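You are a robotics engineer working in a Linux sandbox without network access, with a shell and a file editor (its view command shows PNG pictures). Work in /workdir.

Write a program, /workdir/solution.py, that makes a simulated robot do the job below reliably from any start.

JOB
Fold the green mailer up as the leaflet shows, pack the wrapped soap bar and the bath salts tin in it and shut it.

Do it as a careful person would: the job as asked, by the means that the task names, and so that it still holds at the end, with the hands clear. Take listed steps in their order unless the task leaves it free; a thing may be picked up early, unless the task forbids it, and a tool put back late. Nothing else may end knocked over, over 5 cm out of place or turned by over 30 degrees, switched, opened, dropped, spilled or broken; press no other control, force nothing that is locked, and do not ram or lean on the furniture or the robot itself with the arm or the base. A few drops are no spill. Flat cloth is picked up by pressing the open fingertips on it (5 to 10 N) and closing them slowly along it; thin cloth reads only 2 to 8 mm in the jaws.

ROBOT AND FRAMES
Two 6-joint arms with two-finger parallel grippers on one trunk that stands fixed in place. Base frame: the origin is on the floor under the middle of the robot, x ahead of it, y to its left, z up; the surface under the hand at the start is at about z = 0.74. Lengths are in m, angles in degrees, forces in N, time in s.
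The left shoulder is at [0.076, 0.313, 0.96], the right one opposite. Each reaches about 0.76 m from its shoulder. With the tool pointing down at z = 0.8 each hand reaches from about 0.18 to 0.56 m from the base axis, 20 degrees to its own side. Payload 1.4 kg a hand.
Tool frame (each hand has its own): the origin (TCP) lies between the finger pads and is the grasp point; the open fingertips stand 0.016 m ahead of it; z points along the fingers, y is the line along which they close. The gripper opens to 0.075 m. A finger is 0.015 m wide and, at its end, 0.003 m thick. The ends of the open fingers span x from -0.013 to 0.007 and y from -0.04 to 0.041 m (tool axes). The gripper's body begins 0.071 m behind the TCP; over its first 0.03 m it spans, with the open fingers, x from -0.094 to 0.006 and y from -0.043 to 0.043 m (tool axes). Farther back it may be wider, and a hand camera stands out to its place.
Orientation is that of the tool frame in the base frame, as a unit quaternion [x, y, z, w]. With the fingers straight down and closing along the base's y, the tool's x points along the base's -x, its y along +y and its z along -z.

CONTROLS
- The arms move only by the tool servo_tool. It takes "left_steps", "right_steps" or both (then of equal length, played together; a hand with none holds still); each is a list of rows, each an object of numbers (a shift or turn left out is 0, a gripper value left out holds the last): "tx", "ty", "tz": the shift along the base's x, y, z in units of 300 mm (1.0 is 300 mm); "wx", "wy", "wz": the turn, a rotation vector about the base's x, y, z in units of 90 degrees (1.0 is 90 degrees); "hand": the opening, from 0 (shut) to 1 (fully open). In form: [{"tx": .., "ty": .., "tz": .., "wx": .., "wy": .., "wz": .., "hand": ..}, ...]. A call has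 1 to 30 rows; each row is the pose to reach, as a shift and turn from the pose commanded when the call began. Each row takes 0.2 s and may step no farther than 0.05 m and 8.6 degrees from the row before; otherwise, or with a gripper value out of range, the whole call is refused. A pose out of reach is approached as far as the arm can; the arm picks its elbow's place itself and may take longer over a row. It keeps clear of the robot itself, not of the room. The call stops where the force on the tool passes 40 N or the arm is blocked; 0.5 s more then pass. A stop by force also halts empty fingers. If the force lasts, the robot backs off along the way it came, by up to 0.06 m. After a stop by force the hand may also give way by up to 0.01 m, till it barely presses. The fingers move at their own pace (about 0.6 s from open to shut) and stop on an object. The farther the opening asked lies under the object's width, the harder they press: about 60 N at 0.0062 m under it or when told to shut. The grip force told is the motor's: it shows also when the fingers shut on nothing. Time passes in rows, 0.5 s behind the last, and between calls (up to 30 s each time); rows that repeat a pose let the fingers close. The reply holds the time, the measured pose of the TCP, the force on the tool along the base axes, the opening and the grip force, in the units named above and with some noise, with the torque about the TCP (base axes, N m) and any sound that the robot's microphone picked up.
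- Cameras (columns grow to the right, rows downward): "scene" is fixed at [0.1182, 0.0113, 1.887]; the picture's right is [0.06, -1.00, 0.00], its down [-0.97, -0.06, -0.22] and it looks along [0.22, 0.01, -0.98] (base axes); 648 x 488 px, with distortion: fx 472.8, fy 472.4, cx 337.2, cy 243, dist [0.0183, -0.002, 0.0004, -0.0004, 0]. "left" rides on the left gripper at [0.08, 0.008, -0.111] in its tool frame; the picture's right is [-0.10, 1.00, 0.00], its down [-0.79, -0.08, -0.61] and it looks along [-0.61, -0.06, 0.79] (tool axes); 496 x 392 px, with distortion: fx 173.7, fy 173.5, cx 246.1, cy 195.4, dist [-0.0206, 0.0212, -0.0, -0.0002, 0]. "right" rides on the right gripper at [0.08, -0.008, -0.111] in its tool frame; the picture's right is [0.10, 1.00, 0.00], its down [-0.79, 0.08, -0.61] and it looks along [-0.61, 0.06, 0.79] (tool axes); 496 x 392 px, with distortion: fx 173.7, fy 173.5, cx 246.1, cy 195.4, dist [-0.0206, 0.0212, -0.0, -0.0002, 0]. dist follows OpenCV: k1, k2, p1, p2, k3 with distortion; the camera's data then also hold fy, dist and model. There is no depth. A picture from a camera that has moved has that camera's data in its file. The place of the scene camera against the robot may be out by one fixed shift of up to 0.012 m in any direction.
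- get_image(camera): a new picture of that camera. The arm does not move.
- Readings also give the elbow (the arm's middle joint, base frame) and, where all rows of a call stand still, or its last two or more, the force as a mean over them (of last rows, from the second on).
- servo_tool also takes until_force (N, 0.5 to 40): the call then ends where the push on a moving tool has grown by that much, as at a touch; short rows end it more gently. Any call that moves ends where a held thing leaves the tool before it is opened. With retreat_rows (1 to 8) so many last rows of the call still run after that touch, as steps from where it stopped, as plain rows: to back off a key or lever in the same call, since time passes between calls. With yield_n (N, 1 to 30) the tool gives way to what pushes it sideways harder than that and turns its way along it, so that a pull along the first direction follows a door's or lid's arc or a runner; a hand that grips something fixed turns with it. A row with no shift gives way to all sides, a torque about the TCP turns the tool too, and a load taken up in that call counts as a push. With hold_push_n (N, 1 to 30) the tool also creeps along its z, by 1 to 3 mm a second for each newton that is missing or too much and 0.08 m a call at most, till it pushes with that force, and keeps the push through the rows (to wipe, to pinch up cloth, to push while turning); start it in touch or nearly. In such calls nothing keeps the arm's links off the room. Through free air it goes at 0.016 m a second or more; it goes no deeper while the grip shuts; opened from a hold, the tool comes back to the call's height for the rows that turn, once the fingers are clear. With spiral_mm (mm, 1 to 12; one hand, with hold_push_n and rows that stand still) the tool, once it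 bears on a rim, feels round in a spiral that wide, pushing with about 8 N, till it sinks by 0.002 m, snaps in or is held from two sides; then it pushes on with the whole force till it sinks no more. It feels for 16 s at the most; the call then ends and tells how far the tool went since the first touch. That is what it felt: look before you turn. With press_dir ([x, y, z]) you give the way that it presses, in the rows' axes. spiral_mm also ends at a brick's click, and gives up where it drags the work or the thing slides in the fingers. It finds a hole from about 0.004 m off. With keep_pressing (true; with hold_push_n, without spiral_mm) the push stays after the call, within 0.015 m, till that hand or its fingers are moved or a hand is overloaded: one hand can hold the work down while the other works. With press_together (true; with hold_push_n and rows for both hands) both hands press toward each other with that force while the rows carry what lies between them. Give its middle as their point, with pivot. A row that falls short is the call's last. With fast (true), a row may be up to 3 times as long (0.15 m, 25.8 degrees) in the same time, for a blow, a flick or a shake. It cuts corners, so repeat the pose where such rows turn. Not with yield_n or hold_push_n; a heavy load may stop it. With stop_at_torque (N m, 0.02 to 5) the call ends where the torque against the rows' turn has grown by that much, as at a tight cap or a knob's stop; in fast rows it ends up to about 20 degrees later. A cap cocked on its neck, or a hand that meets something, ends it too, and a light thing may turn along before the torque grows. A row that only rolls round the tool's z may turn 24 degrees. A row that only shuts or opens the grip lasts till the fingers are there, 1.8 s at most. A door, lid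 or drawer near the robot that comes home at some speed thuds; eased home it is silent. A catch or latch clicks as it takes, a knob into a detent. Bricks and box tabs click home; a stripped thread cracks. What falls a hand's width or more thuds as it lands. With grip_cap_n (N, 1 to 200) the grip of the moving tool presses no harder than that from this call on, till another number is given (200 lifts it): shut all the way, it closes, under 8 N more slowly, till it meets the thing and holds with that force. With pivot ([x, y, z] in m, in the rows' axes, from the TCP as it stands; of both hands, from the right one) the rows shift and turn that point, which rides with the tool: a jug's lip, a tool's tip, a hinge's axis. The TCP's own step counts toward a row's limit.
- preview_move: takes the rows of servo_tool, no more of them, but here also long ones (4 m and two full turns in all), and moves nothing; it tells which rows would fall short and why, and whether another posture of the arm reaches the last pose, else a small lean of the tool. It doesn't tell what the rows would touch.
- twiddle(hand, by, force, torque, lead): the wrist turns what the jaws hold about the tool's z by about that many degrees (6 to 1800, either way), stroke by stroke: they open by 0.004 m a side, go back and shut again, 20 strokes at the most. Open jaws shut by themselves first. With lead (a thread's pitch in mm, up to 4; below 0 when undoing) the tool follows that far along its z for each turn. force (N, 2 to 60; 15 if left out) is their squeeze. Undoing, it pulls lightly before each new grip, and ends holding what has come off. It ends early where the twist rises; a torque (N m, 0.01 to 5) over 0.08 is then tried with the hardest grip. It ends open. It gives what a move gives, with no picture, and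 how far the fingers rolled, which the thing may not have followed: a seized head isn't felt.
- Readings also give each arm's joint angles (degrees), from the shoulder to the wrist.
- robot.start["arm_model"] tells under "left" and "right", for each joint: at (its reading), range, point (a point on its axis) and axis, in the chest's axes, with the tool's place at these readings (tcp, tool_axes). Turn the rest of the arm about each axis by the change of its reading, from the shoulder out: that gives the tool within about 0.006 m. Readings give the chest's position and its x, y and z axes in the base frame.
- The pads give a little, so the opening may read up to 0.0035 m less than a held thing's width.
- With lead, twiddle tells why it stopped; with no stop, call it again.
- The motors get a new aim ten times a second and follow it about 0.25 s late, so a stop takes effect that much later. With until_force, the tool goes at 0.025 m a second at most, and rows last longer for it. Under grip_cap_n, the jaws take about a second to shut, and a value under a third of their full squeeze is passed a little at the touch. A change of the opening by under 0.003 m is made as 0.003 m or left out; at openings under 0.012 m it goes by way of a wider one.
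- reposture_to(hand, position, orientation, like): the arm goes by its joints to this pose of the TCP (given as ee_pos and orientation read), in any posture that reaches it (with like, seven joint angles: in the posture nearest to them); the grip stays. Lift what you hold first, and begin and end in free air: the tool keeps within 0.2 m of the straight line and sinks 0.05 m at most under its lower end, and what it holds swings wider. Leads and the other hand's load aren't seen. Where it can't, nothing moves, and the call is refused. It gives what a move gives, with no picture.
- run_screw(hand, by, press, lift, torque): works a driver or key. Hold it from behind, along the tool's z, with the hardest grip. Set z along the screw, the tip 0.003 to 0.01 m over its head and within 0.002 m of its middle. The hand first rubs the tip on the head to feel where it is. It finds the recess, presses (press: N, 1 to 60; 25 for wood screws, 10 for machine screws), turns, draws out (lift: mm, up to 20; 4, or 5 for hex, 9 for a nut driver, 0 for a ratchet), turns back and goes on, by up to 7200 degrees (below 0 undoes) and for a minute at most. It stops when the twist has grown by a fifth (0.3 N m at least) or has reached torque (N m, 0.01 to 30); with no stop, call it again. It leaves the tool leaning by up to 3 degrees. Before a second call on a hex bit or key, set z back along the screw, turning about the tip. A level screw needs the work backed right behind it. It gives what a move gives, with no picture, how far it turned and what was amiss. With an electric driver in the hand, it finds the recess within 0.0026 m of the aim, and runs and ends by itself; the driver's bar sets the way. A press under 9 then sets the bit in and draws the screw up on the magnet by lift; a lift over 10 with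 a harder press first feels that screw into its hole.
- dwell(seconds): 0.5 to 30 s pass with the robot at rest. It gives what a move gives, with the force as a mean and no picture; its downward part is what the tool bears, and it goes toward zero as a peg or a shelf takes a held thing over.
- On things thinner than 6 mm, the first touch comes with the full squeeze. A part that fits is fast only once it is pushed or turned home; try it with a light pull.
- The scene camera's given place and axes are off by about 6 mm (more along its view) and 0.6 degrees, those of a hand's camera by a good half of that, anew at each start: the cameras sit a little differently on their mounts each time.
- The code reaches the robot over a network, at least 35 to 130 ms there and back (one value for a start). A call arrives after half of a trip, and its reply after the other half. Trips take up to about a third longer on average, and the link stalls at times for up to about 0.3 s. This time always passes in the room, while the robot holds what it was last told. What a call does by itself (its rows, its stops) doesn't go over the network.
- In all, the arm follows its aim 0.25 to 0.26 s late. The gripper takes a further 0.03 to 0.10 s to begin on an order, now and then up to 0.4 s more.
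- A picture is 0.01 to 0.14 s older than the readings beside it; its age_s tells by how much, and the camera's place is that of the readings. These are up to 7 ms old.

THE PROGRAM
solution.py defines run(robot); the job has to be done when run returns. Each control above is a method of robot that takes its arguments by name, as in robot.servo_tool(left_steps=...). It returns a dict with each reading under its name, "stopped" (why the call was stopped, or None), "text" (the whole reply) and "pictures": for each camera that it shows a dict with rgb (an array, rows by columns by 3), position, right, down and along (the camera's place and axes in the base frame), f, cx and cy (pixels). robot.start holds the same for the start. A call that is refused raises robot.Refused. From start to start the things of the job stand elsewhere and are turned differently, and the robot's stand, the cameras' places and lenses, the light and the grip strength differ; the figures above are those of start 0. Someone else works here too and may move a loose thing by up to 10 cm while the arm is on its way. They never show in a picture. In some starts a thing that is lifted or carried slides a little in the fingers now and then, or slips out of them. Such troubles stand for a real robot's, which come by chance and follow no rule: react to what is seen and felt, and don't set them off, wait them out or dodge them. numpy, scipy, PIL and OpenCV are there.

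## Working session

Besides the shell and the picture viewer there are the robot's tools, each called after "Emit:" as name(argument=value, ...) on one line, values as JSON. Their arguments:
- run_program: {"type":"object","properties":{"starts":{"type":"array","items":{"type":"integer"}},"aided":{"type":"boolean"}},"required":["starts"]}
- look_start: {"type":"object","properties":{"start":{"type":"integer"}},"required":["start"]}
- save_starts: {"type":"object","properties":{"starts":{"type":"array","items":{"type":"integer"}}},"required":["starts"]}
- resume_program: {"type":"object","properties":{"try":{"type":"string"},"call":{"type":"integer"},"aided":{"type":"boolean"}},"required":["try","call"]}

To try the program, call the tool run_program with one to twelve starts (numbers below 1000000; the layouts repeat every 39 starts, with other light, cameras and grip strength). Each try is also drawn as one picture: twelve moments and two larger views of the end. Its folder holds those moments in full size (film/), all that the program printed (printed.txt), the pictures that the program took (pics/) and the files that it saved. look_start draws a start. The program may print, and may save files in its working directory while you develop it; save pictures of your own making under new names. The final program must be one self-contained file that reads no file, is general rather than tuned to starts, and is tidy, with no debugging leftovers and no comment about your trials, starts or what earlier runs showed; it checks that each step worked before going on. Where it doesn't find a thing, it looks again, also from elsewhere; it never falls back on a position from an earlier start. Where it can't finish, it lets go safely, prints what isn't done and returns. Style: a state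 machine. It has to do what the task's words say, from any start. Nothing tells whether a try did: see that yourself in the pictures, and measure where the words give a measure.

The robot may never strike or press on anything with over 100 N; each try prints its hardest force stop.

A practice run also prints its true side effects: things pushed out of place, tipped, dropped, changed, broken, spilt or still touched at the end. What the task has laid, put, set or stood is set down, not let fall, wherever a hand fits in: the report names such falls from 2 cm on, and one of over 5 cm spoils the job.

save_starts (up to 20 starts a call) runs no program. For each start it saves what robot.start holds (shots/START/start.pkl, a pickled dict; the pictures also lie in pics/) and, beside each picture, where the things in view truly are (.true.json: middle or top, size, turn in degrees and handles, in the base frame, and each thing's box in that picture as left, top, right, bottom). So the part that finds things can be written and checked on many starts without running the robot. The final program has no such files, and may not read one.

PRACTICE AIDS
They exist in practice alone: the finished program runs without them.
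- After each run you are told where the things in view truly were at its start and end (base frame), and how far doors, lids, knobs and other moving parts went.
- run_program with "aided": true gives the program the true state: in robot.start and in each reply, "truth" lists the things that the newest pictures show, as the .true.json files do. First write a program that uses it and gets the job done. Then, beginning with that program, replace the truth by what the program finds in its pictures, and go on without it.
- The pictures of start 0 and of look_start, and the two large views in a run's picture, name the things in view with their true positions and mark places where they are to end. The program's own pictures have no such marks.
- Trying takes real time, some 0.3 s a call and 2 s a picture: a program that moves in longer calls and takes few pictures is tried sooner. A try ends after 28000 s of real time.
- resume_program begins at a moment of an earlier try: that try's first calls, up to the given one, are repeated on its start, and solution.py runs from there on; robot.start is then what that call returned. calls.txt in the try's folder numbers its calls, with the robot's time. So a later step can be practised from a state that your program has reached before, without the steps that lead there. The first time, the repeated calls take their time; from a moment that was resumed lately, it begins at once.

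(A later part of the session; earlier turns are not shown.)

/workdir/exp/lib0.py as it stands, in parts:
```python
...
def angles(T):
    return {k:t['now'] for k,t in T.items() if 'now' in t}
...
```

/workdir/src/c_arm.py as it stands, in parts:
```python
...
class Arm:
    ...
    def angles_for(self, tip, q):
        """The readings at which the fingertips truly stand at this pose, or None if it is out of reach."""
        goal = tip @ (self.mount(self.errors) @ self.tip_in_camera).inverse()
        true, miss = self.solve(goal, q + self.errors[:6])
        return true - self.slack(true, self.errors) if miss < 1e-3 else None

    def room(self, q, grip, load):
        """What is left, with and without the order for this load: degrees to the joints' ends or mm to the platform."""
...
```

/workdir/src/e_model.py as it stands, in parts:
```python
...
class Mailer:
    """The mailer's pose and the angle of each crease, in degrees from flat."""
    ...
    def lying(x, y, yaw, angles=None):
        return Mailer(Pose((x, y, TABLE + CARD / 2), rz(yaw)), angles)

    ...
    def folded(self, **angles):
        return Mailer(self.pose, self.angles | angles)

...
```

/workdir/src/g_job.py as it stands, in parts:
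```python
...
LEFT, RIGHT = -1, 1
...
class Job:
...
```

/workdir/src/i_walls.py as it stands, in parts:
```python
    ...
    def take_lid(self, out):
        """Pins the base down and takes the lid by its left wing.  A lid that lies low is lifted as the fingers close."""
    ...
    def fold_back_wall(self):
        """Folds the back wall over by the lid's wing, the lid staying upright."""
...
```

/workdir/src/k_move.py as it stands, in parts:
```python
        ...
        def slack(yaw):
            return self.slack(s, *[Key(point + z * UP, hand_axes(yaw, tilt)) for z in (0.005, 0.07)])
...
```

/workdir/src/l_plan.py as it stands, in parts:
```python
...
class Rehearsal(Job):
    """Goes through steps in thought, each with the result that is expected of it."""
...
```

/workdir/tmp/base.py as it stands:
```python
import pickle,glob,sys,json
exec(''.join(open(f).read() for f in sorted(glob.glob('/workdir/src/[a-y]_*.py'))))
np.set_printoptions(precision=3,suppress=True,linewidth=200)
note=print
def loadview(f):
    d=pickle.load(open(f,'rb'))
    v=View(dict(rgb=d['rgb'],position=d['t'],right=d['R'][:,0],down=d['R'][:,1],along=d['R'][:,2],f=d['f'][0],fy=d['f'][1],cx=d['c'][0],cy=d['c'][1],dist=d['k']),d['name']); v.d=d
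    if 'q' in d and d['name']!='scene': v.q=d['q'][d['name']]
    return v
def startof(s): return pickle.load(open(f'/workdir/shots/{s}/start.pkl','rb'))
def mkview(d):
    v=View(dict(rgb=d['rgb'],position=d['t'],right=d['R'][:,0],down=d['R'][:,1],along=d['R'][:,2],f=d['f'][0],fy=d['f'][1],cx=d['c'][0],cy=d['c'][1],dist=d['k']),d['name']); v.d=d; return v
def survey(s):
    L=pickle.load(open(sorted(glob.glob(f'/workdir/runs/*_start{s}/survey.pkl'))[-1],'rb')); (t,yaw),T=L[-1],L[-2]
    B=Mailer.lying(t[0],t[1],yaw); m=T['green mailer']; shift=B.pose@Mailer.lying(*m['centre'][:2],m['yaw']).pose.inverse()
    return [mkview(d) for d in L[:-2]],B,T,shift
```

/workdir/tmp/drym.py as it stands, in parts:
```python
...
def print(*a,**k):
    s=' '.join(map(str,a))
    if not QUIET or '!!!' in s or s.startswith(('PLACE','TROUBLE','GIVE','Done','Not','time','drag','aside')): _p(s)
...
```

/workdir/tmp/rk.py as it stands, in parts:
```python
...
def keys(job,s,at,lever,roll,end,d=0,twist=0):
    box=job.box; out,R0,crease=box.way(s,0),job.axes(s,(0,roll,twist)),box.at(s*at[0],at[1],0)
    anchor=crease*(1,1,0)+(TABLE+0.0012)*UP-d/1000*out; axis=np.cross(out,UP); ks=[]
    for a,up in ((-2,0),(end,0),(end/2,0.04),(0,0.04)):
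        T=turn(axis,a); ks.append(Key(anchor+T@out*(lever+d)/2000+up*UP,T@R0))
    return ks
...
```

View /workdir/tmp/p.png

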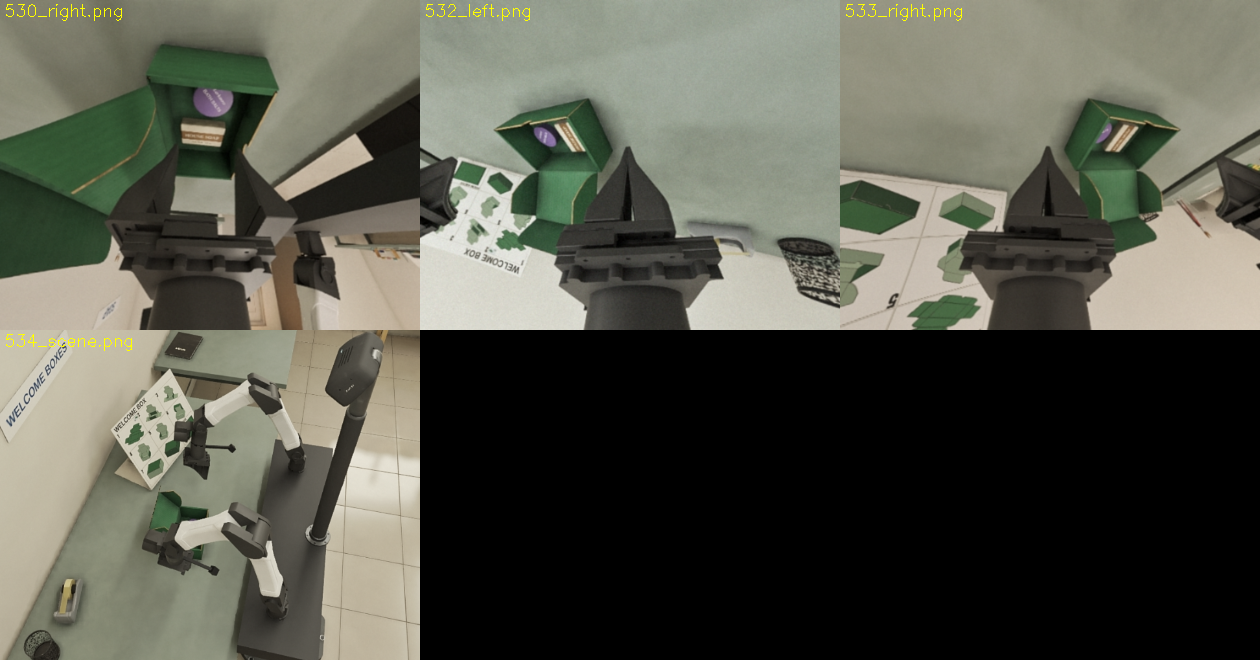

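Emit:
run_program(starts=[66,64], aided=true)

```text
start 66: the program ran to its end; ended at 1370 s after 634 calls; force stops 1, the hardest at 40 N; side effects: none; picture: runs/140_start66/film.png
truly, at the start (base frame, m): green mailer middle [0.319, -0.024, 0.741], turned -103.0 degrees; wrapped soap bar middle [0.546, 0.152, 0.749], turned 128.0 degrees; green mailer inside top [0.323, -0.025, 0.742], turned -103.0 degrees; bath salts tin middle [0.487, -0.415, 0.749], turned 4.0 degrees; green mailer right back ear middle [0.375, -0.154, 0.741], turned to 0.0 degrees (shut 90.0, open 0.0); green mailer right wall top middle [0.283, -0.175, 0.741], turned to 0.0 degrees (shut 90.0, open 0.0); green mailer right outer wall middle [0.29, -0.143, 0.741], turned to -0.0 degrees (shut 90.0, open 0.0); green mailer right inner wall middle [0.275, -0.207, 0.741], turned to 0.0 degrees (shut 90.0, open 0.0); green mailer right lid wing middle [0.463, -0.167, 0.741], turned to 0.0 degrees (shut 90.0, open 0.0); green mailer back wall middle [0.403, -0.044, 0.741], turned to -0.0 degrees (shut 90.0, open 0.0); green mailer right front ear middle [0.209, -0.114, 0.741], turned to -0.0 degrees (shut 90.0, open 0.0); green mailer lid middle [0.487, -0.064, 0.741], turned to -0.0 degrees (shut 90.0, open 0.0); green mailer front wall middle [0.234, -0.004, 0.741], turned to 0.0 degrees (shut 90.0, open 0.0); green mailer tuck flap middle [0.567, -0.083, 0.741], turned to -0.0 degrees (shut 90.0, open 0.0); green mailer left back ear middle [0.428, 0.066, 0.741], turned to 0.0 degrees (shut 90.0, open 0.0); green mailer left lid wing middle [0.513, 0.038, 0.741], turned to 0.0 degrees (shut 90.0, open 0.0)
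truly, at the end (base frame, m): green mailer left wall top middle [0.397, 0.126, 0.803], turned to 91.5 degrees (shut 90.0, open 0.0); green mailer left outer wall middle [0.396, 0.128, 0.772], turned to 89.6 degrees (shut 90.0, open 0.0); green mailer left inner wall middle [0.397, 0.123, 0.772], turned to 88.1 degrees (shut 90.0, open 0.0); green mailer right wall top middle [0.418, -0.05, 0.803], turned to 88.5 degrees (shut 90.0, open 0.0); green mailer right outer wall middle [0.418, -0.053, 0.772], turned to 89.6 degrees (shut 90.0, open 0.0); green mailer right lid wing middle [0.417, -0.042, 0.778], turned to 93.8 degrees (shut 90.0, open 0.0); green mailer front wall middle [0.351, 0.031, 0.772], turned to 89.4 degrees (shut 90.0, open 0.0); green mailer lid middle [0.408, 0.038, 0.801], turned to 91.5 degrees (shut 90.0, open 0.0)
truly, parts that move: green mailer right back ear turns from 90 (shut) to 0 (open) degrees: 0 at the start, -77.5 to 151.9 on the way, 89.5 at the end; green mailer right wall top turns from 90 (shut) to 0 (open) degrees: 0 at the start, -0.6 to 101.4 on the way, 88.5 at the end; green mailer right outer wall turns from 90 (shut) to 0 (open) degrees: -0 at the start, -0.1 to 90.4 on the way, 89.6 at the end; green mailer right inner wall turns from 90 (shut) to 0 (open) degrees: 0 at the start, 0 to 103.4 on the way, 90.8 at the end; green mailer right lid wing turns from 90 (shut) to 0 (open) degrees: 0 at the start, 0 to 159.2 on the way, 93.8 at the end; green mailer back wall turns from 90 (shut) to 0 (open) degrees: -0 at the start, -0.1 to 163.2 on the way, 91.2 at the end; green mailer right front ear turns from 90 (shut) to 0 (open) degrees: -0 at the start, -21.9 to 159.7 on the way, 89.5 at the end; green mailer lid turns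 from 90 (shut) to 0 (open) degrees: -0 at the start, -68.5 to 91.5 on the way, 91.5 at the end
Done: the mailer is folded, packed and shut.

start 64: the program ran to its end; ended at 1207 s after 570 calls; force stops 1, the hardest at 40 N; side effects: none; picture: runs/140_start64/film.png
truly, at the start (base frame, m): green mailer middle [0.399, -0.019, 0.741], turned -70.0 degrees; wrapped soap bar middle [0.592, 0.227, 0.749], turned 13.0 degrees; green mailer inside top [0.403, -0.018, 0.742], turned -70.0 degrees; bath salts tin middle [0.544, -0.242, 0.749], turned -177.0 degrees; green mailer right front ear middle [0.358, -0.155, 0.741], turned to -0.0 degrees (shut 90.0, open 0.0); green mailer left inner wall middle [0.335, 0.158, 0.741], turned to 0.0 degrees (shut 90.0, open 0.0); green mailer right inner wall middle [0.463, -0.196, 0.741], turned to 0.0 degrees (shut 90.0, open 0.0); green mailer right wall top middle [0.452, -0.165, 0.741], turned to 0.0 degrees (shut 90.0, open 0.0); green mailer left wall top middle [0.346, 0.127, 0.741], turned to 0.0 degrees (shut 90.0, open 0.0); green mailer right outer wall middle [0.441, -0.134, 0.741], turned to -0.0 degrees (shut 90.0, open 0.0)
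truly, at the end (base frame, m): green mailer left wall top middle [0.385, 0.088, 0.803], turned to 92.0 degrees (shut 90.0, open 0.0); green mailer right wall top middle [0.412, -0.087, 0.803], turned to 93.6 degrees (shut 90.0, open 0.0); green mailer left outer wall middle [0.384, 0.091, 0.772], turned to 89.6 degrees (shut 90.0, open 0.0); green mailer left inner wall middle [0.385, 0.086, 0.772], turned to 87.7 degrees (shut 90.0, open 0.0); green mailer right outer wall middle [0.412, -0.089, 0.772], turned to 89.6 degrees (shut 90.0, open 0.0); green mailer left lid wing middle [0.386, 0.08, 0.778], turned to 94.9 degrees (shut 90.0, open 0.0); green mailer right inner wall middle [0.412, -0.084, 0.772], turned to 86.0 degrees (shut 90.0, open 0.0); green mailer front wall middle [0.343, -0.008, 0.772], turned to 89.4 degrees (shut 90.0, open 0.0); green mailer lid middle [0.399, 0.001, 0.801], turned to 91.5 degrees (shut 90.0, open 0.0); green mailer back wall middle [0.453, 0.009, 0.772], turned to 90.7 degrees (shut 90.0, open 0.0)
truly, parts that move: green mailer right front ear turns from 90 (shut) to 0 (open) degrees: -0 at the start, -25.5 to 161.8 on the way, 89.5 at the end; green mailer left inner wall turns from 90 (shut) to 0 (open) degrees: 0 at the start, 0 to 106.4 on the way, 87.7 at the end; green mailer right inner wall turns from 90 (shut) to 0 (open) degrees: 0 at the start, 0 to 108.1 on the way, 86 at the end; green mailer right wall top turns from 90 (shut) to 0 (open) degrees: 0 at the start, -0.6 to 101.6 on the way, 93.6 at the end; green mailer left wall top turns from 90 (shut) to 0 (open) degrees: 0 at the start, -0.5 to 101.2 on the way, 92 at the end; green mailer right outer wall turns from 90 (shut) to 0 (open) degrees: -0 at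 the start, -0 to 90.4 on the way, 89.6 at the end; green mailer left outer wall turns from 90 (shut) to 0 (open) degrees: -0 at the start, -0.1 to 90.4 on the way, 89.6 at the end; green mailer left back ear turns from 90 (shut) to 0 (open) degrees: 0 at the start, -77.8 to 156.1 on the way, 89.5 at the end
Done: the mailer is folded, packed and shut.
```

```bash
cd /workdir && cp old/final_139.py solution.py && for s in 66 64; do echo == $s; grep -n "TEXT\|TROUBLE" runs/140_start$s/log.txt | grep -v -i "click" | cut -c1-260; grep "STEP" runs/140_start$s/log.txt | tr '\n' ';' | sed 's/STEP //g' | cut -c1-1200; echo; done; sed -n 330,490p runs/139_start66/calls.txt | awk '{printf "%s:%s:%s ", $1,$2,substr($4,1,1)}'; echo; ls runs/139_start66/pics | grep png | awk -F_ '$1>=350 && $1<=520' | tr '\n' ' '; cat runs/139_start66/pics/$(ls runs/139_start66/pics | grep json | sed -n 150p)
```

```text
== 66
44:   TEXT 130 stopped in row 7 (left hand): the force on the tool passed its limit at 40 N (the readings are from after the stop); the commanded pose is now the measured one
45:TROUBLE a move was stopped: stopped in row 7 (left hand): the force on the tool passed its limit at 40 N (the readings are from after the stop); the commanded pose is now the measured one
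lift the front wall 1;lift the front wall 2;lift the front wall 3;lift the front wall 4;lift the lid's wing 1;raise the lid 1;fold the back wall up 1;fold the back wall up 2;fold the front wall up 1;fold the left ears in 1;fold the left ears in 1;fold the right ears in 1;fold the right ears in 1;lift the right flap 1;roll the right wall in 1;lift the left flap 1;roll the left wall in 1;fold the tuck flap 1;bend the left wing 1;fold the left wing 1;bend the right wing 1;fold the right wing 1;pack the soap 1;pack the tin 1;crease the lid 1;shut the lid 1;

== 64
34:   TEXT 87 stopped in row 7 (left hand): the force on the tool passed its limit at 40 N (the readings are from after the stop); the commanded pose is now the measured one
35:TROUBLE a move was stopped: stopped in row 7 (left hand): the force on the tool passed its limit at 40 N (the readings are from after the stop); the commanded pose is now the measured one
77:TROUBLE the left hand cannot reach [0.544 0.168 0.847]
82:TROUBLE the left hand cannot reach [0.543 0.168 0.846]
lift the front wall 1;lift the front wall 2;lift the lid's wing 1;raise the lid 1;fold the back wall up 1;fold the back wall up 2;fold the back wall up 3;fold the front wall up 1;fold the left ears in 1;fold the left ears in 1;fold the right ears in 1;fold the right ears in 1;lift the right flap 1;roll the right wall in 1;lift the left flap 1;roll the left wall in 1;fold the tuck flap 1;bend the left wing 1;fold the left wing 1;bend the right wing 1;fold the right wing 1;pack the soap 1;pack the tin 1;crease the lid 1;shut the lid 1;

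330:661.4:g 331:661.5:g 332:668.2:s 333:669.2:s 334:670.3:s 335:671.3:s 336:675.0:s 337:675.1:g 338:675.3:g 339:675.5:g 340:682.3:s 341:685.6:s 342:690.6:s 343:692.1:s 344:693.6:s 345:695.0:s 346:696.9:s 347:698.4:s 348:701.0:s 349:703.0:s 350:705.4:s 351:707.9:s 352:709.9:s 353:711.2:s 354:713.2:s 355:715.8:s 356:717.6:s 357:718.9:s 358:721.0:s 359:723.4:s 360:725.5:s 361:726.9:s 362:728.6:s 363:731.0:s 364:733.7:s 365:735.0:s 366:736.8:s 367:739.3:s 368:741.9:s 369:743.4:s 370:745.0:s 371:747.5:s 372:749.2:s 373:750.2:s 374:751.3:s 375:752.7:s 376:754.2:s 377:756.4:s 378:759.6:s 379:761.1:s 380:762.5:s 381:764.2:s 382:768.0:s 383:768.9:r 384:769.8:r 385:769.9:g 386:770.0:g 387:770.2:g 388:773.7:s 389:773.9:g 390:774.0:g 391:777.1:s 392:794.9:s 393:797.5:s 394:798.8:s 395:800.0:s 396:800.1:g 397:800.3:g 398:800.5:g 399:806.3:s 400:807.4:s 401:808.4:s 402:809.9:s 403:811.3:s 404:813.8:s 405:816.9:s 406:818.4:s 407:819.8:s 408:821.5:s 409:825.3:s 410:826.2:r 411:827.0:r 412:827.2:g 413:827.3:g 414:827.5:g 415:831.0:s 416:831.1:g 417:831.3:g 418:834.4:s 419:847.2:s 420:849.7:s 421:850.8:s 422:852.0:s 423:852.1:g 424:852.3:g 425:852.4:g 426:857.7:s 427:861.4:s 428:864.0:s 429:865.5:s 430:868.2:s 431:870.1:s 432:872.6:s 433:875.1:s 434:877.1:s 435:878.6:s 436:882.1:s 437:882.2:g 438:882.4:g 439:882.5:g 440:889.8:s 441:891.2:s 442:891.4:g 443:891.6:g 444:891.7:g 445:895.8:s 446:897.7:s 447:900.3:s 448:903.0:s 449:905.3:s 450:905.5:g 451:905.6:g 452:905.8:g 453:909.3:s 454:909.4:g 455:909.6:g 456:912.7:s 457:924.9:s 458:927.4:s 459:928.3:s 460:929.7:s 461:929.8:g 462:930.0:g 463:930.2:g 464:936.4:s 465:939.7:s 466:944.8:s 467:946.7:s 468:948.2:s 469:950.8:s 470:952.3:s 471:954.7:s 472:957.2:s 473:959.1:s 474:960.3:s 475:962.4:s 476:964.0:s 477:965.5:r 478:966.3:r 479:967.6:s 480:969.0:s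 481:970.9:s 482:972.6:s 483:976.1:s 484:976.2:g 485:976.4:g 486:976.5:g 487:985.1:s 488:989.8:s 489:992.4:s 490:993.3:s 
352_left.png 353_right.png 354_scene.png 356_left.png 357_right.png 363_left.png 364_right.png 365_scene.png 371_left.png 372_right.png 373_scene.png 421_left.png 422_right.png 423_scene.png 425_left.png 426_right.png 432_left.png 433_right.png 434_scene.png 448_left.png 449_right.png 450_scene.png 452_left.png 453_right.png 459_left.png 460_right.png 461_scene.png 473_left.png 474_right.png 475_scene.png 478_left.png 479_right.png 480_scene.png 486_left.png 487_right.png 488_scene.png 490_left.png 491_right.png 497_left.png 498_right.png 499_scene.png 520_left.png {"position": [0.4364, -0.2958, 0.9151], "right": [-0.9743, -0.1006, -0.2015], "down": [-0.2226, 0.292, 0.9302], "along": [-0.0347, 0.9511, -0.307], "f": 173.7, "cx": 246.1, "cy": 195.4, "fy": 173.5, "dist": [-0.0206, 0.0212, -0.0, -0.0002, 0], "model": "radial", "age_s": 0.044}
```

```bash
cd /workdir && cat > solution.py <<'EOF'
def run(robot):
    print(robot.start['text'][:1500])
    T={}
    for c in ('scene','left','right'):
        for t in robot.get_image(camera=c).get('truth',[]): T[t['name']]=t
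    print('; '.join(f"{k.replace('green mailer ','')}={t.get('now',t.get('centre'))}" for k,t in T.items()))
EOF
python3 - <<'EOF'
import glob,os,numpy as np,cv2
fs=['/workdir/runs/139_start66/pics/'+n+'.png' for n in '425_left 426_right 433_right 449_right 452_left 453_right'.split()]
T=[cv2.putText(cv2.imread(f),os.path.basename(f),(4,16),0,0.55,(0,255,255),1) for f in fs]
cv2.imwrite('/workdir/tmp/p.png',np.vstack([np.hstack(T[i:i+3]) for i in range(0,len(T),3)]))
EOF
```

```text
(no output)
```

View /workdir/tmp/p.png

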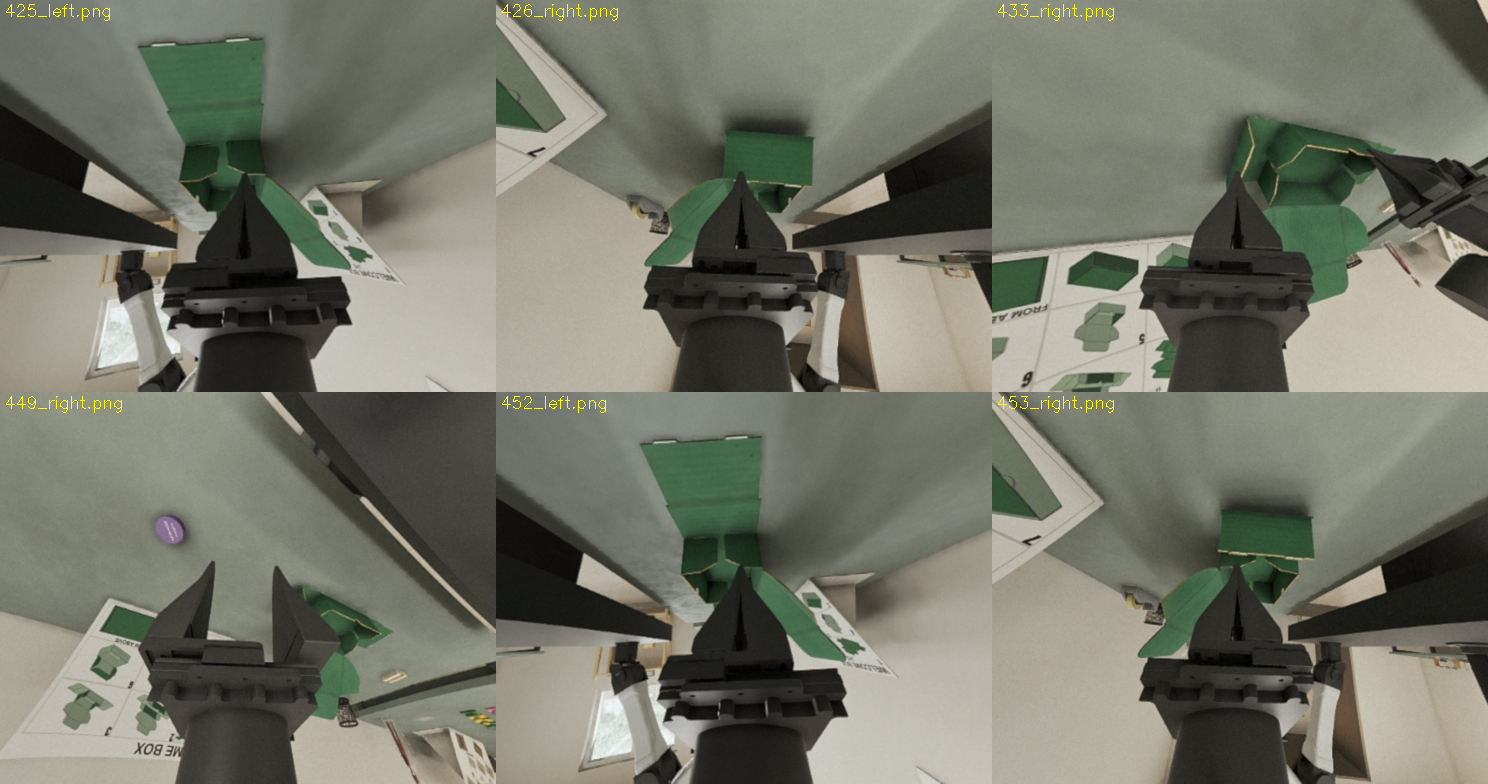

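Emit:
resume_program(try="139_start66", call=399, aided=true)

```text
start 66: the program ran to its end; ended at 807 s after 3 calls; force stops 2, the hardest at 82 N; side effects: pillow box front is still touched; pillow box right inner is still touched; picture: runs/141_start66/film.png
truly, at the start (base frame, m): green mailer middle [0.319, -0.024, 0.741], turned -103.0 degrees; wrapped soap bar middle [0.546, 0.152, 0.749], turned 128.0 degrees; green mailer inside top [0.323, -0.025, 0.742], turned -103.0 degrees; bath salts tin middle [0.487, -0.415, 0.749], turned 4.0 degrees; green mailer right back ear middle [0.375, -0.154, 0.741], turned to 0.0 degrees (shut 90.0, open 0.0); green mailer right wall top middle [0.283, -0.175, 0.741], turned to 0.0 degrees (shut 90.0, open 0.0); green mailer right outer wall middle [0.29, -0.143, 0.741], turned to -0.0 degrees (shut 90.0, open 0.0); green mailer right inner wall middle [0.275, -0.207, 0.741], turned to 0.0 degrees (shut 90.0, open 0.0); green mailer right lid wing middle [0.463, -0.167, 0.741], turned to 0.0 degrees (shut 90.0, open 0.0); green mailer back wall middle [0.403, -0.044, 0.741], turned to -0.0 degrees (shut 90.0, open 0.0); green mailer right front ear middle [0.209, -0.114, 0.741], turned to -0.0 degrees (shut 90.0, open 0.0); green mailer lid middle [0.487, -0.064, 0.741], turned to -0.0 degrees (shut 90.0, open 0.0); green mailer front wall middle [0.234, -0.004, 0.741], turned to 0.0 degrees (shut 90.0, open 0.0); green mailer tuck flap middle [0.567, -0.083, 0.741], turned to -0.0 degrees (shut 90.0, open 0.0); green mailer left back ear middle [0.428, 0.066, 0.741], turned to 0.0 degrees (shut 90.0, open 0.0); green mailer left lid wing middle [0.513, 0.038, 0.741], turned to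 0.0 degrees (shut 90.0, open 0.0)
truly, at the end (base frame, m): green mailer middle [0.389, 0.015, 0.741], turned -85.0 degrees; wrapped soap bar middle [0.467, 0.492, 0.749], turned -171.0 degrees; green mailer inside top [0.393, 0.016, 0.742], turned -85.0 degrees; bath salts tin middle [0.399, -0.447, 0.749], turned 43.0 degrees; green mailer right wall top middle [0.402, -0.136, 0.752], turned to 91.9 degrees (shut 90.0, open 0.0); green mailer right inner wall middle [0.402, -0.126, 0.783], turned to 7.6 degrees (shut 90.0, open 0.0); green mailer left front ear middle [0.35, 0.101, 0.77], turned to 89.1 degrees (shut 90.0, open 0.0); green mailer right outer wall middle [0.4, -0.106, 0.745], turned to 7.9 degrees (shut 90.0, open 0.0); green mailer front wall middle [0.333, 0.01, 0.772], turned to 90.6 degrees (shut 90.0, open 0.0); green mailer right front ear middle [0.366, -0.08, 0.77], turned to 78.9 degrees (shut 90.0, open 0.0); green mailer right back ear middle [0.429, -0.071, 0.771], turned to 86.6 degrees (shut 90.0, open 0.0); green mailer left back ear middle [0.413, 0.11, 0.771], turned to 82.4 degrees (shut 90.0, open 0.0); green mailer left outer wall middle [0.378, 0.137, 0.741], turned to 0.1 degrees (shut 90.0, open 0.0); green mailer back wall middle [0.445, 0.021, 0.772], turned to 88.1 degrees (shut 90.0, open 0.0); green mailer left inner wall middle [0.371, 0.203, 0.741], turned to 0.0 degrees (shut 90.0, open 0.0); green mailer right lid wing middle [0.489, -0.082, 0.848], turned to 0.0 degrees (shut 90.0, open 0.0)
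truly, parts that move: green mailer right back ear turns from 90 (shut) to 0 (open) degrees: 0 at the start, -77.1 to 153.4 on the way, 86.6 at the end; green mailer right wall top turns from 90 (shut) to 0 (open) degrees: 0 at the start, -0.5 to 121.1 on the way, 91.9 at the end; green mailer right outer wall turns from 90 (shut) to 0 (open) degrees: -0 at the start, -0.1 to 90.5 on the way, 7.9 at the end; green mailer right inner wall turns from 90 (shut) to 0 (open) degrees: 0 at the start, -4.9 to 40 on the way, 7.6 at the end; green mailer right lid wing turns from 90 (shut) to 0 (open) degrees: 0 at the start, 0 to 0 on the way, 0 at the end; green mailer back wall turns from 90 (shut) to 0 (open) degrees: -0 at the start, -0 to 163.1 on the way, 88.1 at the end; green mailer right front ear turns from 90 (shut) to 0 (open) degrees: -0 at the start, -18.6 to 160 on the way, 78.9 at the end; green mailer lid turns from 90 (shut) to 0 (open) degrees: -0 at the start, -66 to 16.3 on the way, -33.9 at the end
clock: 806.3
left_ee_pos: [0.3266, 0.0814, 0.7934]
left_orientation: [0.626, 0.72, -0.242, 0.177]
left_ft_force: [-0.7, 0.5, 1.6]
left_torque: [0.12, -0.05, -0.02]
left_width: 0.0018
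left_gripper_force: 35.4
left_joint angles: [29.6, 23.1, 0.0, 125.4, 15.2, 58.8, -47.8]
left_elbow: [0.1672, 0.2392, 1.203]
right_ee_pos: [0.3808, -0.1534, 0.7691]
right_orientation: [-0.126, 0.799, 0.578, 0.104]
right_ft_force: [-1.5, 1.8, 0.7]
right_torque: [0.05, 0.01, -0.02]
right_width: 0.036
right_gripper_force: 0.1
right_joint angles: [-1.3, 51.7, 0.0, 110.6, 17.7, 18.1, -19.2]
right_elbow: [0.2871, -0.305, 1.1238]
right joints allow a turn about the tool's z of: [150.0, -100.0]
chest position: [-0.0002, 0.0001, 0.9601]
chest axes: [[1.0, 0.0001, 0.0001], [-0.0001, 1.0, 0.0], [-0.0001, 0.0, 1.0]]
stops so far: 2, the hardest at 82 N
stopped in row 11 (right hand): the force on the tool passed its limit at 40 N (the readings are from after the stop); the commanded pose is now the measured one
green mailer=[0.389, 0.015, 0.741]; wrapped soap bar=[0.467, 0.492, 0.749]; inside=None; bath salts tin=[0.399, -0.447, 0.749]; right wall top=91.9; right inner wall=7.6; left front ear=89.1; right outer wall=7.9; front wall=90.6; right front ear=78.9; right back ear=86.6; left back ear=82.4; left outer wall=0.1; left wall top=-0.0; back wall=88.1; left inner wall=0.0; right lid wing=0.0
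```

```bash
cd /workdir && cp solution.py exp/inspect_only.py && cp old/final_139.py solution.py && ls runs | tail -3
```

```text
140_start64
140_start66
141_start66
```

```bash
cd /workdir && sed -n 66,92p runs/140_start64/log.txt | cut -c1-230; ls runs/140_start64/state_* | tr '\n' ' ' | sed 's/runs.140_start64.//g' | cut -c1-400; echo; grep -n -A12 "STEP fold the back wall up 1" runs/140_start66/log.txt | cut -c1-230
```

```text
   [161] astride left tip [0.5567 0.1339 0.7611] box [-118.   183.7   20.1] err [-0.3  2.7  1.6] [-0.2  0.1  0.1] F [-9.8, 0.7, 2.8] w 0.029
   [161] PIN right tip [0.3377 0.0137 0.7415] box [ -6.9 -40.    0.5] err [-3.5 -3.  -0.5] [-0.2  0.1 -0.4] F [-2.9, -2.3, 23.1] w 0.0
   [162] gripped left tip [0.5464 0.1271 0.7876] box [-111.7  173.2   46.6] err [1.1 0.2 2.1] [-1.5  1.6  1.5] F [10.9, 1.3, -1.7] w 0.001
   [162] PIN right tip [0.3384 0.0139 0.7414] box [ -7.  -39.3   0.4] err [-2.9 -2.8 -0.6] [-0.2 -0.2 -0.4] F [-2.6, -1.5, 21.9] w 0.0
   [163] raised left tip [0.4426 0.1252 0.8688] box [-114.    69.4  127.8] err [-0.5  0.4 -1.5] [-0.3  0.7 -0. ] F [5.5, 0.4, -5.8] w 0.001
   [163] PIN right tip [0.3403 0.0132 0.7416] box [ -6.3 -37.4   0.6] err [-1.  -3.5 -0.4] [-0.4 -0.7 -0.7] F [-3.2, -2.1, 22.7] w 0.0
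[171] SEE 0.92 4.8s at [0.381 0.008] -91.1 off [ 2.9 -0.1 -3.5] err [ 0.9 -0.6 -0.7] tilt 0 front=12(+0) back*=33(+0) lid*=-1 wingL*=24(+1)
PLACE [0.38  0.    0.741] -86 9 9 room 14 here 7 gap 0.017
STEP fold the back wall up 1
SAVED call 171 t=269.6 
[176] SEE 0.94 1.2s at [0.382 0.008] -91.3 off [ 0.9  0.1 -0.2] err [ 0.9 -0.5 -0.1] tilt 0 front=13(+1) back=31(-0) lid=0 wingL=24
TROUBLE the left hand cannot reach [0.544 0.168 0.847]
[193] SEE 0.95 6.8s at [0.379 0.009] -91.1 off [-2.3  0.5  0.2] err [ 1.5 -0.   0.3] tilt 0 front=12 back*=32 lid*=-1 earBR*=1(+1) earBL*=0(-0) wingL*=24(+1)
STEP fold the back wall up 2
SAVED call 193 t=313.3 
[197] SEE 0.96 1.9s at [0.38  0.009] -91.5 off [ 0.7  0.5 -0.4] err [ 1.2 -0.5 -0.1] tilt 0 front=13(+0) back=31(-0) lid=-0 earBR=-0(-0) earBL=-0(-1) wingL=24
TROUBLE the left hand cannot reach [0.543 0.168 0.846]
[214] SEE 0.95 7.0s at [0.379 0.01 ] -91.2 off [-1.3  0.6  0.3] err [0.9 0.1 0.2] tilt 0 front=12(-0) back*=31 lid*=-1 earBR*=0(+0) earBL*=0(+0) wingL*=24(+1)
PLACE [0.38  0.    0.741] -86 9 9 room 14 here -1 gap 0.018
   [215] down left tip [0.3554 0.2005 0.7411] box [-190.   -27.4    0.1] err [-2.4  0.  -1.9] [-0.2  0.6  0.1] F [1.9, 0.5, 9.2] w 0.0
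   [215] down right tip [ 0.3476 -0.1801  0.7408] box [190.7 -27.3  -0.2] err [-2.3 -0.7 -2.2] [ 0.1  0.3 -0.2] F [1.5, 0.4, 9.7] w 0.0
   [216] dragged left tip [0.3418 0.1895 0.7414] box [-178.6  -40.8    0.4] err [ 2.4  1.6 -0.7] [-0.  -0.4 -0.2] F [4.5, 1.1, 5.2] w 0.0
   [216] dragged right tip [ 0.3607 -0.1899  0.7407] box [200.3 -14.   -0.3] err [-5.3  2.  -1.1] [ 0.1  1.1 -0.2] F [-4.3, 1.5, 7.8] w 0.0
   [218] trimmed left tip [0.3408 0.1884 0.7414] box [-177.6  -41.7    0.4] err [ 1.4  0.6 -0.7] [-0.1 -0.3  0.2] F [4.0, 0.2, 4.7] w 0.0
   [218] trimmed right tip [ 0.3644 -0.1909  0.7405] box [201.2 -10.2  -0.5] err [-8.8  4.  -1.2] [ 0.1  1.5 -0.1] F [-7.0, 1.8, 7.6] w 0.0
[222] SEE 0.97 1.7s at [0.379 0.003] -87.6 off [-0.8  3.1 -1.6] err [ 1.4 -0.8 -0.3] tilt 0 front=12 back=30 lid=-0 earBR=-0(-0) earBL=1(+0) wingL=25(+2)
[226] SEE 0.96 1.6s at [0.38  0.003] -87.6 off [ 0.4  0.1 -0. ] err [ 1.7 -0.7 -0.3] tilt 0 front=12 back=30 lid=0 earBR=0(+0) earBL=1(+0) wingL=25(+2)
state_106.pkl state_122.pkl state_156.pkl state_171.pkl state_193.pkl state_226.pkl state_245.pkl state_261.pkl state_282.pkl state_295.pkl state_314.pkl state_327.pkl state_344.pkl state_37.pkl state_383.pkl state_400.pkl state_422.pkl state_434.pkl state_445.pkl state_459.pkl state_478.pkl state_505.pkl state_521.pkl state_536.pkl state_550.pkl state_570.pkl state_82.pkl 

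92:STEP fold the back wall up 1
93-SAVED call 232 t=373.1 
94-[236] SEE 0.94 1.2s at [0.379 0.004] -87.5 off [ 3.8  3.3 -0.5] err [2.1 1.5 0.6] tilt 0 front=16(+1) back=22(+0) lid=5 wingL=22
95-   [237] astride left tip [0.5429 0.108  0.8008] box [-97.1 167.9  59.8] err [ 2.  -0.5  3. ] [-0.4 -0.6  0.2] F [-5.8, -0.1, 2.1] w 0.029
96-   [237] PIN right tip [0.3324 0.0082 0.7392] box [ -6.5 -46.8  -1.8] err [-8.6 -2.4 -2.8] [-0.1  1.4 -0.1] F [-2.2, -1.4, 22.3] w 0.0
97-   [238] gripped left tip [0.5413 0.1086 0.7984] box [-97.7 166.3  57.4] err [ 0.8  0.5 -0.4] [-0.4 -0.   0.3] F [8.4, 3.4, -0.3] w 0.001
98-   [238] PIN right tip [0.3325 0.0081 0.7392] box [ -6.5 -46.7  -1.8] err [-8.5 -2.4 -2.8] [-0.1  1.4 -0.1] F [-2.0, -1.0, 20.9] w 0.0
99-   [242] back over left tip [0.4168 0.1118 0.8515] box [-106.4   42.   110.5] err [55.8 10.1 48.5] [  0.1 -20.1   3.6] F [1.6, 5.8, 12.9] w 0.001
100-   [242] PIN right tip [0.3325 0.0079 0.739 ] box [ -6.3 -46.7  -2. ] err [-8.5 -2.7 -3. ] [-0.2  1.3 -0.2] F [-2.5, -1.7, 21.3] w 0.0
101-[251] SEE 0.95 5.4s at [0.381 0.003] -87.5 off [ 1.6 -0.2 -0. ] err [2.7 1.4 0.7] tilt 0 front=15(-0) back*=41(+1) lid*=6(-1) earBR*=-0(-0) earBL*=1(+1) wingL*=23(+1)
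102-STEP fold the back wall up 2
103-SAVED call 251 t=424.8 
104-[256] SEE 0.95 1.8s at [0.381 0.004] -87.6 off [-0.2  0.7 -0.1] err [2.5 1.  0.4] tilt 0 front=15(-0) back=40(+0) lid=7(+0) earBR=1(+1) earBL=0(-0) wingL=22
```

```bash
cd /workdir && cat > tmp/t142.py <<'EOF'
exec(open('/workdir/tmp/ld.py').read())
job=load('runs/140_start64/state_171.pkl'); rig=job.rig; arm=rig.arms['left']
Job.peek=lambda *a:None
job.box=Mailer.lying(0.382,0.008,-91.3,job.box.angles|dict(back=31,lid=0,wingL=24))
act=Rehearsal(job); calls=[]
mv=act.rig.move
def move(speed=None,settle=None,squeeze=None,**paths): calls.append(paths); mv(**paths)
act.rig.move=move
act.fold_back_wall()
q=arm.q
for paths in calls:
    if 'left' not in paths: continue
    p=paths['left'] if isinstance(paths['left'],list) else [paths['left']]
    rows=rig.rows({'left':p},0.15)['left']; rig.keys['left']=p[-1]
    print('keys',[round(job.slack(LEFT,k)) for k in p])
    for pose,grip,load in rows:
        new=arm.angles_for(pose,q); r=arm.room(new,grip,load)
        if r<8: print('   ',pose.t,round(r,1),None if new is None else np.degrees(new).round())
        if new is not None: q=new
print(np.degrees(arm.range))
EOF
OMP_NUM_THREADS=1 python3 tmp/t142.py
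```

```text
keys [-2, 13, 14]
    [0.544  0.1677 0.8466] 1.5 [ -2.  80.  18.  86.  31. -36.]
    [0.5404 0.1643 0.8401] 7.8 [ -1.  75.  30.  79.  31. -35.]
keys [14, 14, 14]
keys [20, 25, 29, 28, 27, 26, 25, 24, 24, 24, 23, 23, 23, 23, 22, 21, 20]
keys [20, 20, 19, 19, 19, 18, 18, 18]
keys [18, 20, 15, 42]
[[-148.  173.]
 [ -88.  118.]
 [   2.  175.]
 [ -88.   88.]
 [   2.  178.]
 [-118.  118.]]
```

```bash
cd /workdir && cat > tmp/t142.py <<'EOF'
exec(open('/workdir/tmp/ld.py').read())
job=load('runs/140_start64/state_171.pkl'); rig=job.rig; arm=rig.arms['left']
Job.peek=lambda *a:None
b0=job.box; print(b0.pose.t,b0.yaw,{k:round(v,1) for k,v in b0.angles.items() if v})
for box in (b0,Mailer.lying(0.382,0.008,-91.3,b0.angles),b0.folded(back=31,lid=0),b0.folded(back=31),b0.folded(lid=0)):
    job.box=box; act=Rehearsal(job); act.take_lid(0); K=act.rig.noted['left']
    print([(round(job.slack(LEFT,k),1),k.pose.t) for k in K][:2], K[0].pose.R[:,2])
EOF
OMP_NUM_THREADS=1 python3 tmp/t142.py; sed -n 104,112p runs/140_start66/log.txt | cut -c1-200; grep -h "back over" runs/13[57]_start*/log.txt runs/140*/log.txt | cut -c1-150
```

```text
[0.3809 0.0083 0.741 ] -91.12303349492396 {'front': np.float64(12.3), 'back': np.float64(32.6), 'lid': np.float64(-0.7), 'wingL': np.float64(24.0)}
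[(np.float64(7.3), array([0.5406, 0.1689, 0.8483])), (np.float64(14.5), array([0.5298, 0.1583, 0.8292]))] [-0.009  -0.8822 -0.4707]
[(np.float64(5.0), array([0.5423, 0.1681, 0.8483])), (np.float64(13.7), array([0.5314, 0.1576, 0.8292]))] [-0.0118 -0.8822 -0.4707]
[(np.float64(4.4), array([0.5424, 0.1686, 0.8466])), (np.float64(13.5), array([0.5316, 0.1583, 0.8271]))] [-0.0128 -0.8787 -0.4771]
[(np.float64(1.0), array([0.543 , 0.1683, 0.8464])), (np.float64(12.9), array([0.5322, 0.1583, 0.8266]))] [-0.0157 -0.8761 -0.4819]
[(np.float64(8.5), array([0.54  , 0.1691, 0.8484])), (np.float64(15.0), array([0.5291, 0.1584, 0.8297]))] [-0.0064 -0.8848 -0.466 ]
[256] SEE 0.95 1.8s at [0.381 0.004] -87.6 off [-0.2  0.7 -0.1] err [2.5 1.  0.4] tilt 0 front=15(-0) back=40(+0) lid=7(+0) earBR=1(+1) earBL=0(-0) wingL=22
   [257] astride left tip [0.517  0.1083 0.8315] box [-98.5 140.3  90.5] err [-0.6  0.6  0.7] [-0.4 -0.3 -0.1] F [-5.9, 0.4, 0.3] w 0.029
   [257] PIN right tip [0.3373 0.011  0.7393] box [ -8.7 -43.2  -1.7] err [-9.2 -3.  -2.7] [-0.3  1.3 -0.1] F [-2.4, -2.6, 23.6] w 0.0
   [258] gripped left tip [0.5188 0.1091 0.8317] box [-99.2 142.1  90.7] err [1.2 1.4 0.8] [ 0.1 -0.3 -0.1] F [-2.9, 1.0, 2.1] w 0.001
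   [258] PIN right tip [0.3374 0.011  0.7393] box [ -8.7 -43.2  -1.7] err [-9.2 -2.9 -2.7] [-0.2  1.2 -0.2] F [-2.7, -2.2, 23.8] w 0.0
   [262] back over left tip [0.3708 0.1043 0.8196] box [-100.5   -5.9   78.6] err [ 6.6  2.1 11.7] [-1.6 -3.5 -0.7] F [-1.4, 5.1, 8.0] w 0.001
   [262] PIN right tip [0.3374 0.0107 0.7391] box [ -8.4 -43.2  -1.9] err [-9.2 -3.2 -2.9] [-0.4  1.1 -0.2] F [-4.7, -2.1, 23.3] w 0.0
[271] SEE 0.93 5.5s at [0.381 0.004] -87.7 off [ 0.3 -0.  -0.1] err [2.8 1.  0.5] tilt 0 front=15(+0) back*=92(+1) lid*=-33(-0) earBR*=-45(-1) earBL*=-45(-1) wingL*=16(+0)
STEP fold the front wall up 1
[258]   . back over M [0.408, -0.005, 0.741] yaw -85.0 tilt 0 front=14 back=162 lid=-66 earBR=-72 earBL=-72 wingL=8
[211]   . back over M [0.386, 0.0, 0.741] yaw -89.0 tilt 0 front=17 back=163 lid=-66 earBR=-72 earBL=-72 wingL=9
[214]   . back over M [0.382, 0.013, 0.741] yaw -90.0 tilt 0 front=15 back=162 lid=-67 earBR=-72 earBL=-72 wingL=9
[239]   . back over M [0.38, 0.007, 0.741] yaw -86.0 tilt 0 front=15 back=163 lid=-68 earBR=-73 earBL=-73 wingL=8
[196]   . back over M [0.391, 0.001, 0.741] yaw -87.0 tilt 0 front=17 back=160 lid=-65 earBR=-63 earBL=-63 wingL=9
[209]   . back over M [0.373, 0.011, 0.741] yaw -85.0 tilt 0 front=9 back=164 lid=-68 earBR=-75 earBL=-75 wingL=8
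[207]   . back over M [0.384, 0.02, 0.741] yaw -86.0 tilt 0 front=17 back=164 lid=-66 earBR=-76 earBL=-76 wingL=7
[216]   . back over M [0.386, 0.014, 0.741] yaw -86.0 tilt 0 front=14 back=163 lid=-66 earBR=-74 earBL=-74 wingL=8
   [237] back over left tip [0.3632 0.1072 0.8197] box [-97.6  -6.6  78.7] err [ 7.6 -0.6 16.7] [-1.9 -5.3 -1.5] F [-2.1, 5.1, 9.5] w 0.001
   [187] back over left tip [0.361 0.099 0.822] box [-97. -12.  81.] err [ 1.4 -1.7 16.5] [-2.3 -3.4 -2.7] F [-0.2, 5.3, 10.9] w 0.0011
   [248] back over left tip [0.3579 0.1044 0.8218] box [-97.8 -11.2  80.8] err [ 2.4 -0.8 16.9] [-2.4 -3.8 -2.3] F [-3.2, 8.2, 12.3] w 0.001
   [179] back over left tip [0.3598 0.1082 0.8225] box [-97.2 -10.8  81.5] err [ 3.4 -1.3 19.5] [-2.8 -4.7 -2.7] F [-1.3, 4.5, 10.6] w 0.0012
   [197] back over left tip [0.3661 0.1122 0.8238] box [-98.8  -9.3  82.8] err [ 4.8  0.4 20.8] [-3.1 -4.9 -2.6] F [-0.7, 5.3, 8.8] w 0.0011
   [207] back over left tip [0.3442 0.125  0.8213] box [-99.1  -8.9  80.3] err [ 4.6  1.2 16.8] [-1.6 -4.6 -1.5] F [-4.5, 9.6, 15.6] w 0.0011
   [236] back over left tip [0.3582 0.107  0.82  ] box [-100.   -9.   79.] err [ 3.3  1.4 11.4] [-1.8 -2.9 -1.2] F [-0.6, 7.7, 9.5] w 0.0011
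   [186] back over left tip [0.3653 0.1102 0.8207] box [-99.7  -8.8  79.7] err [ 4.2  1.2 14.5] [-1.6 -3.6 -1.3] F [-2.7, 4.8, 10.9] w 0.0011
   [225] back over left tip [0.3583 0.1413 0.8218] box [-98.   -9.2  80.8] err [ 4.6 -0.2 17.6] [-2.3 -3.9 -2.1] F [-0.4, 6.5, 10.9] w 0.0011
   [209] back over left tip [0.3636 0.1086 0.8225] box [-96.8  -8.3  81.5] err [ 5.6 -1.6 18.4] [-2.1 -5.2 -2. ] F [-1.7, 5.4, 13.6] w 0.0011
   [236] back over left tip [0.367  0.101  0.8201] box [-97.9  -8.7  79.1] err [ 4.2 -0.7 13.2] [-1.8 -4.  -1.6] F [-2.1, 4.9, 8.4] w 0.001
   [242] back over left tip [0.4168 0.1118 0.8515] box [-106.4   42.   110.5] err [55.8 10.1 48.5] [  0.1 -20.1   3.6] F [1.6, 5.8, 12.9] w 0.001
   [262] back over left tip [0.3708 0.1043 0.8196] box [-100.5   -5.9   78.6] err [ 6.6  2.1 11.7] [-1.6 -3.5 -0.7] F [-1.4, 5.1, 8.0] w 0.001
```

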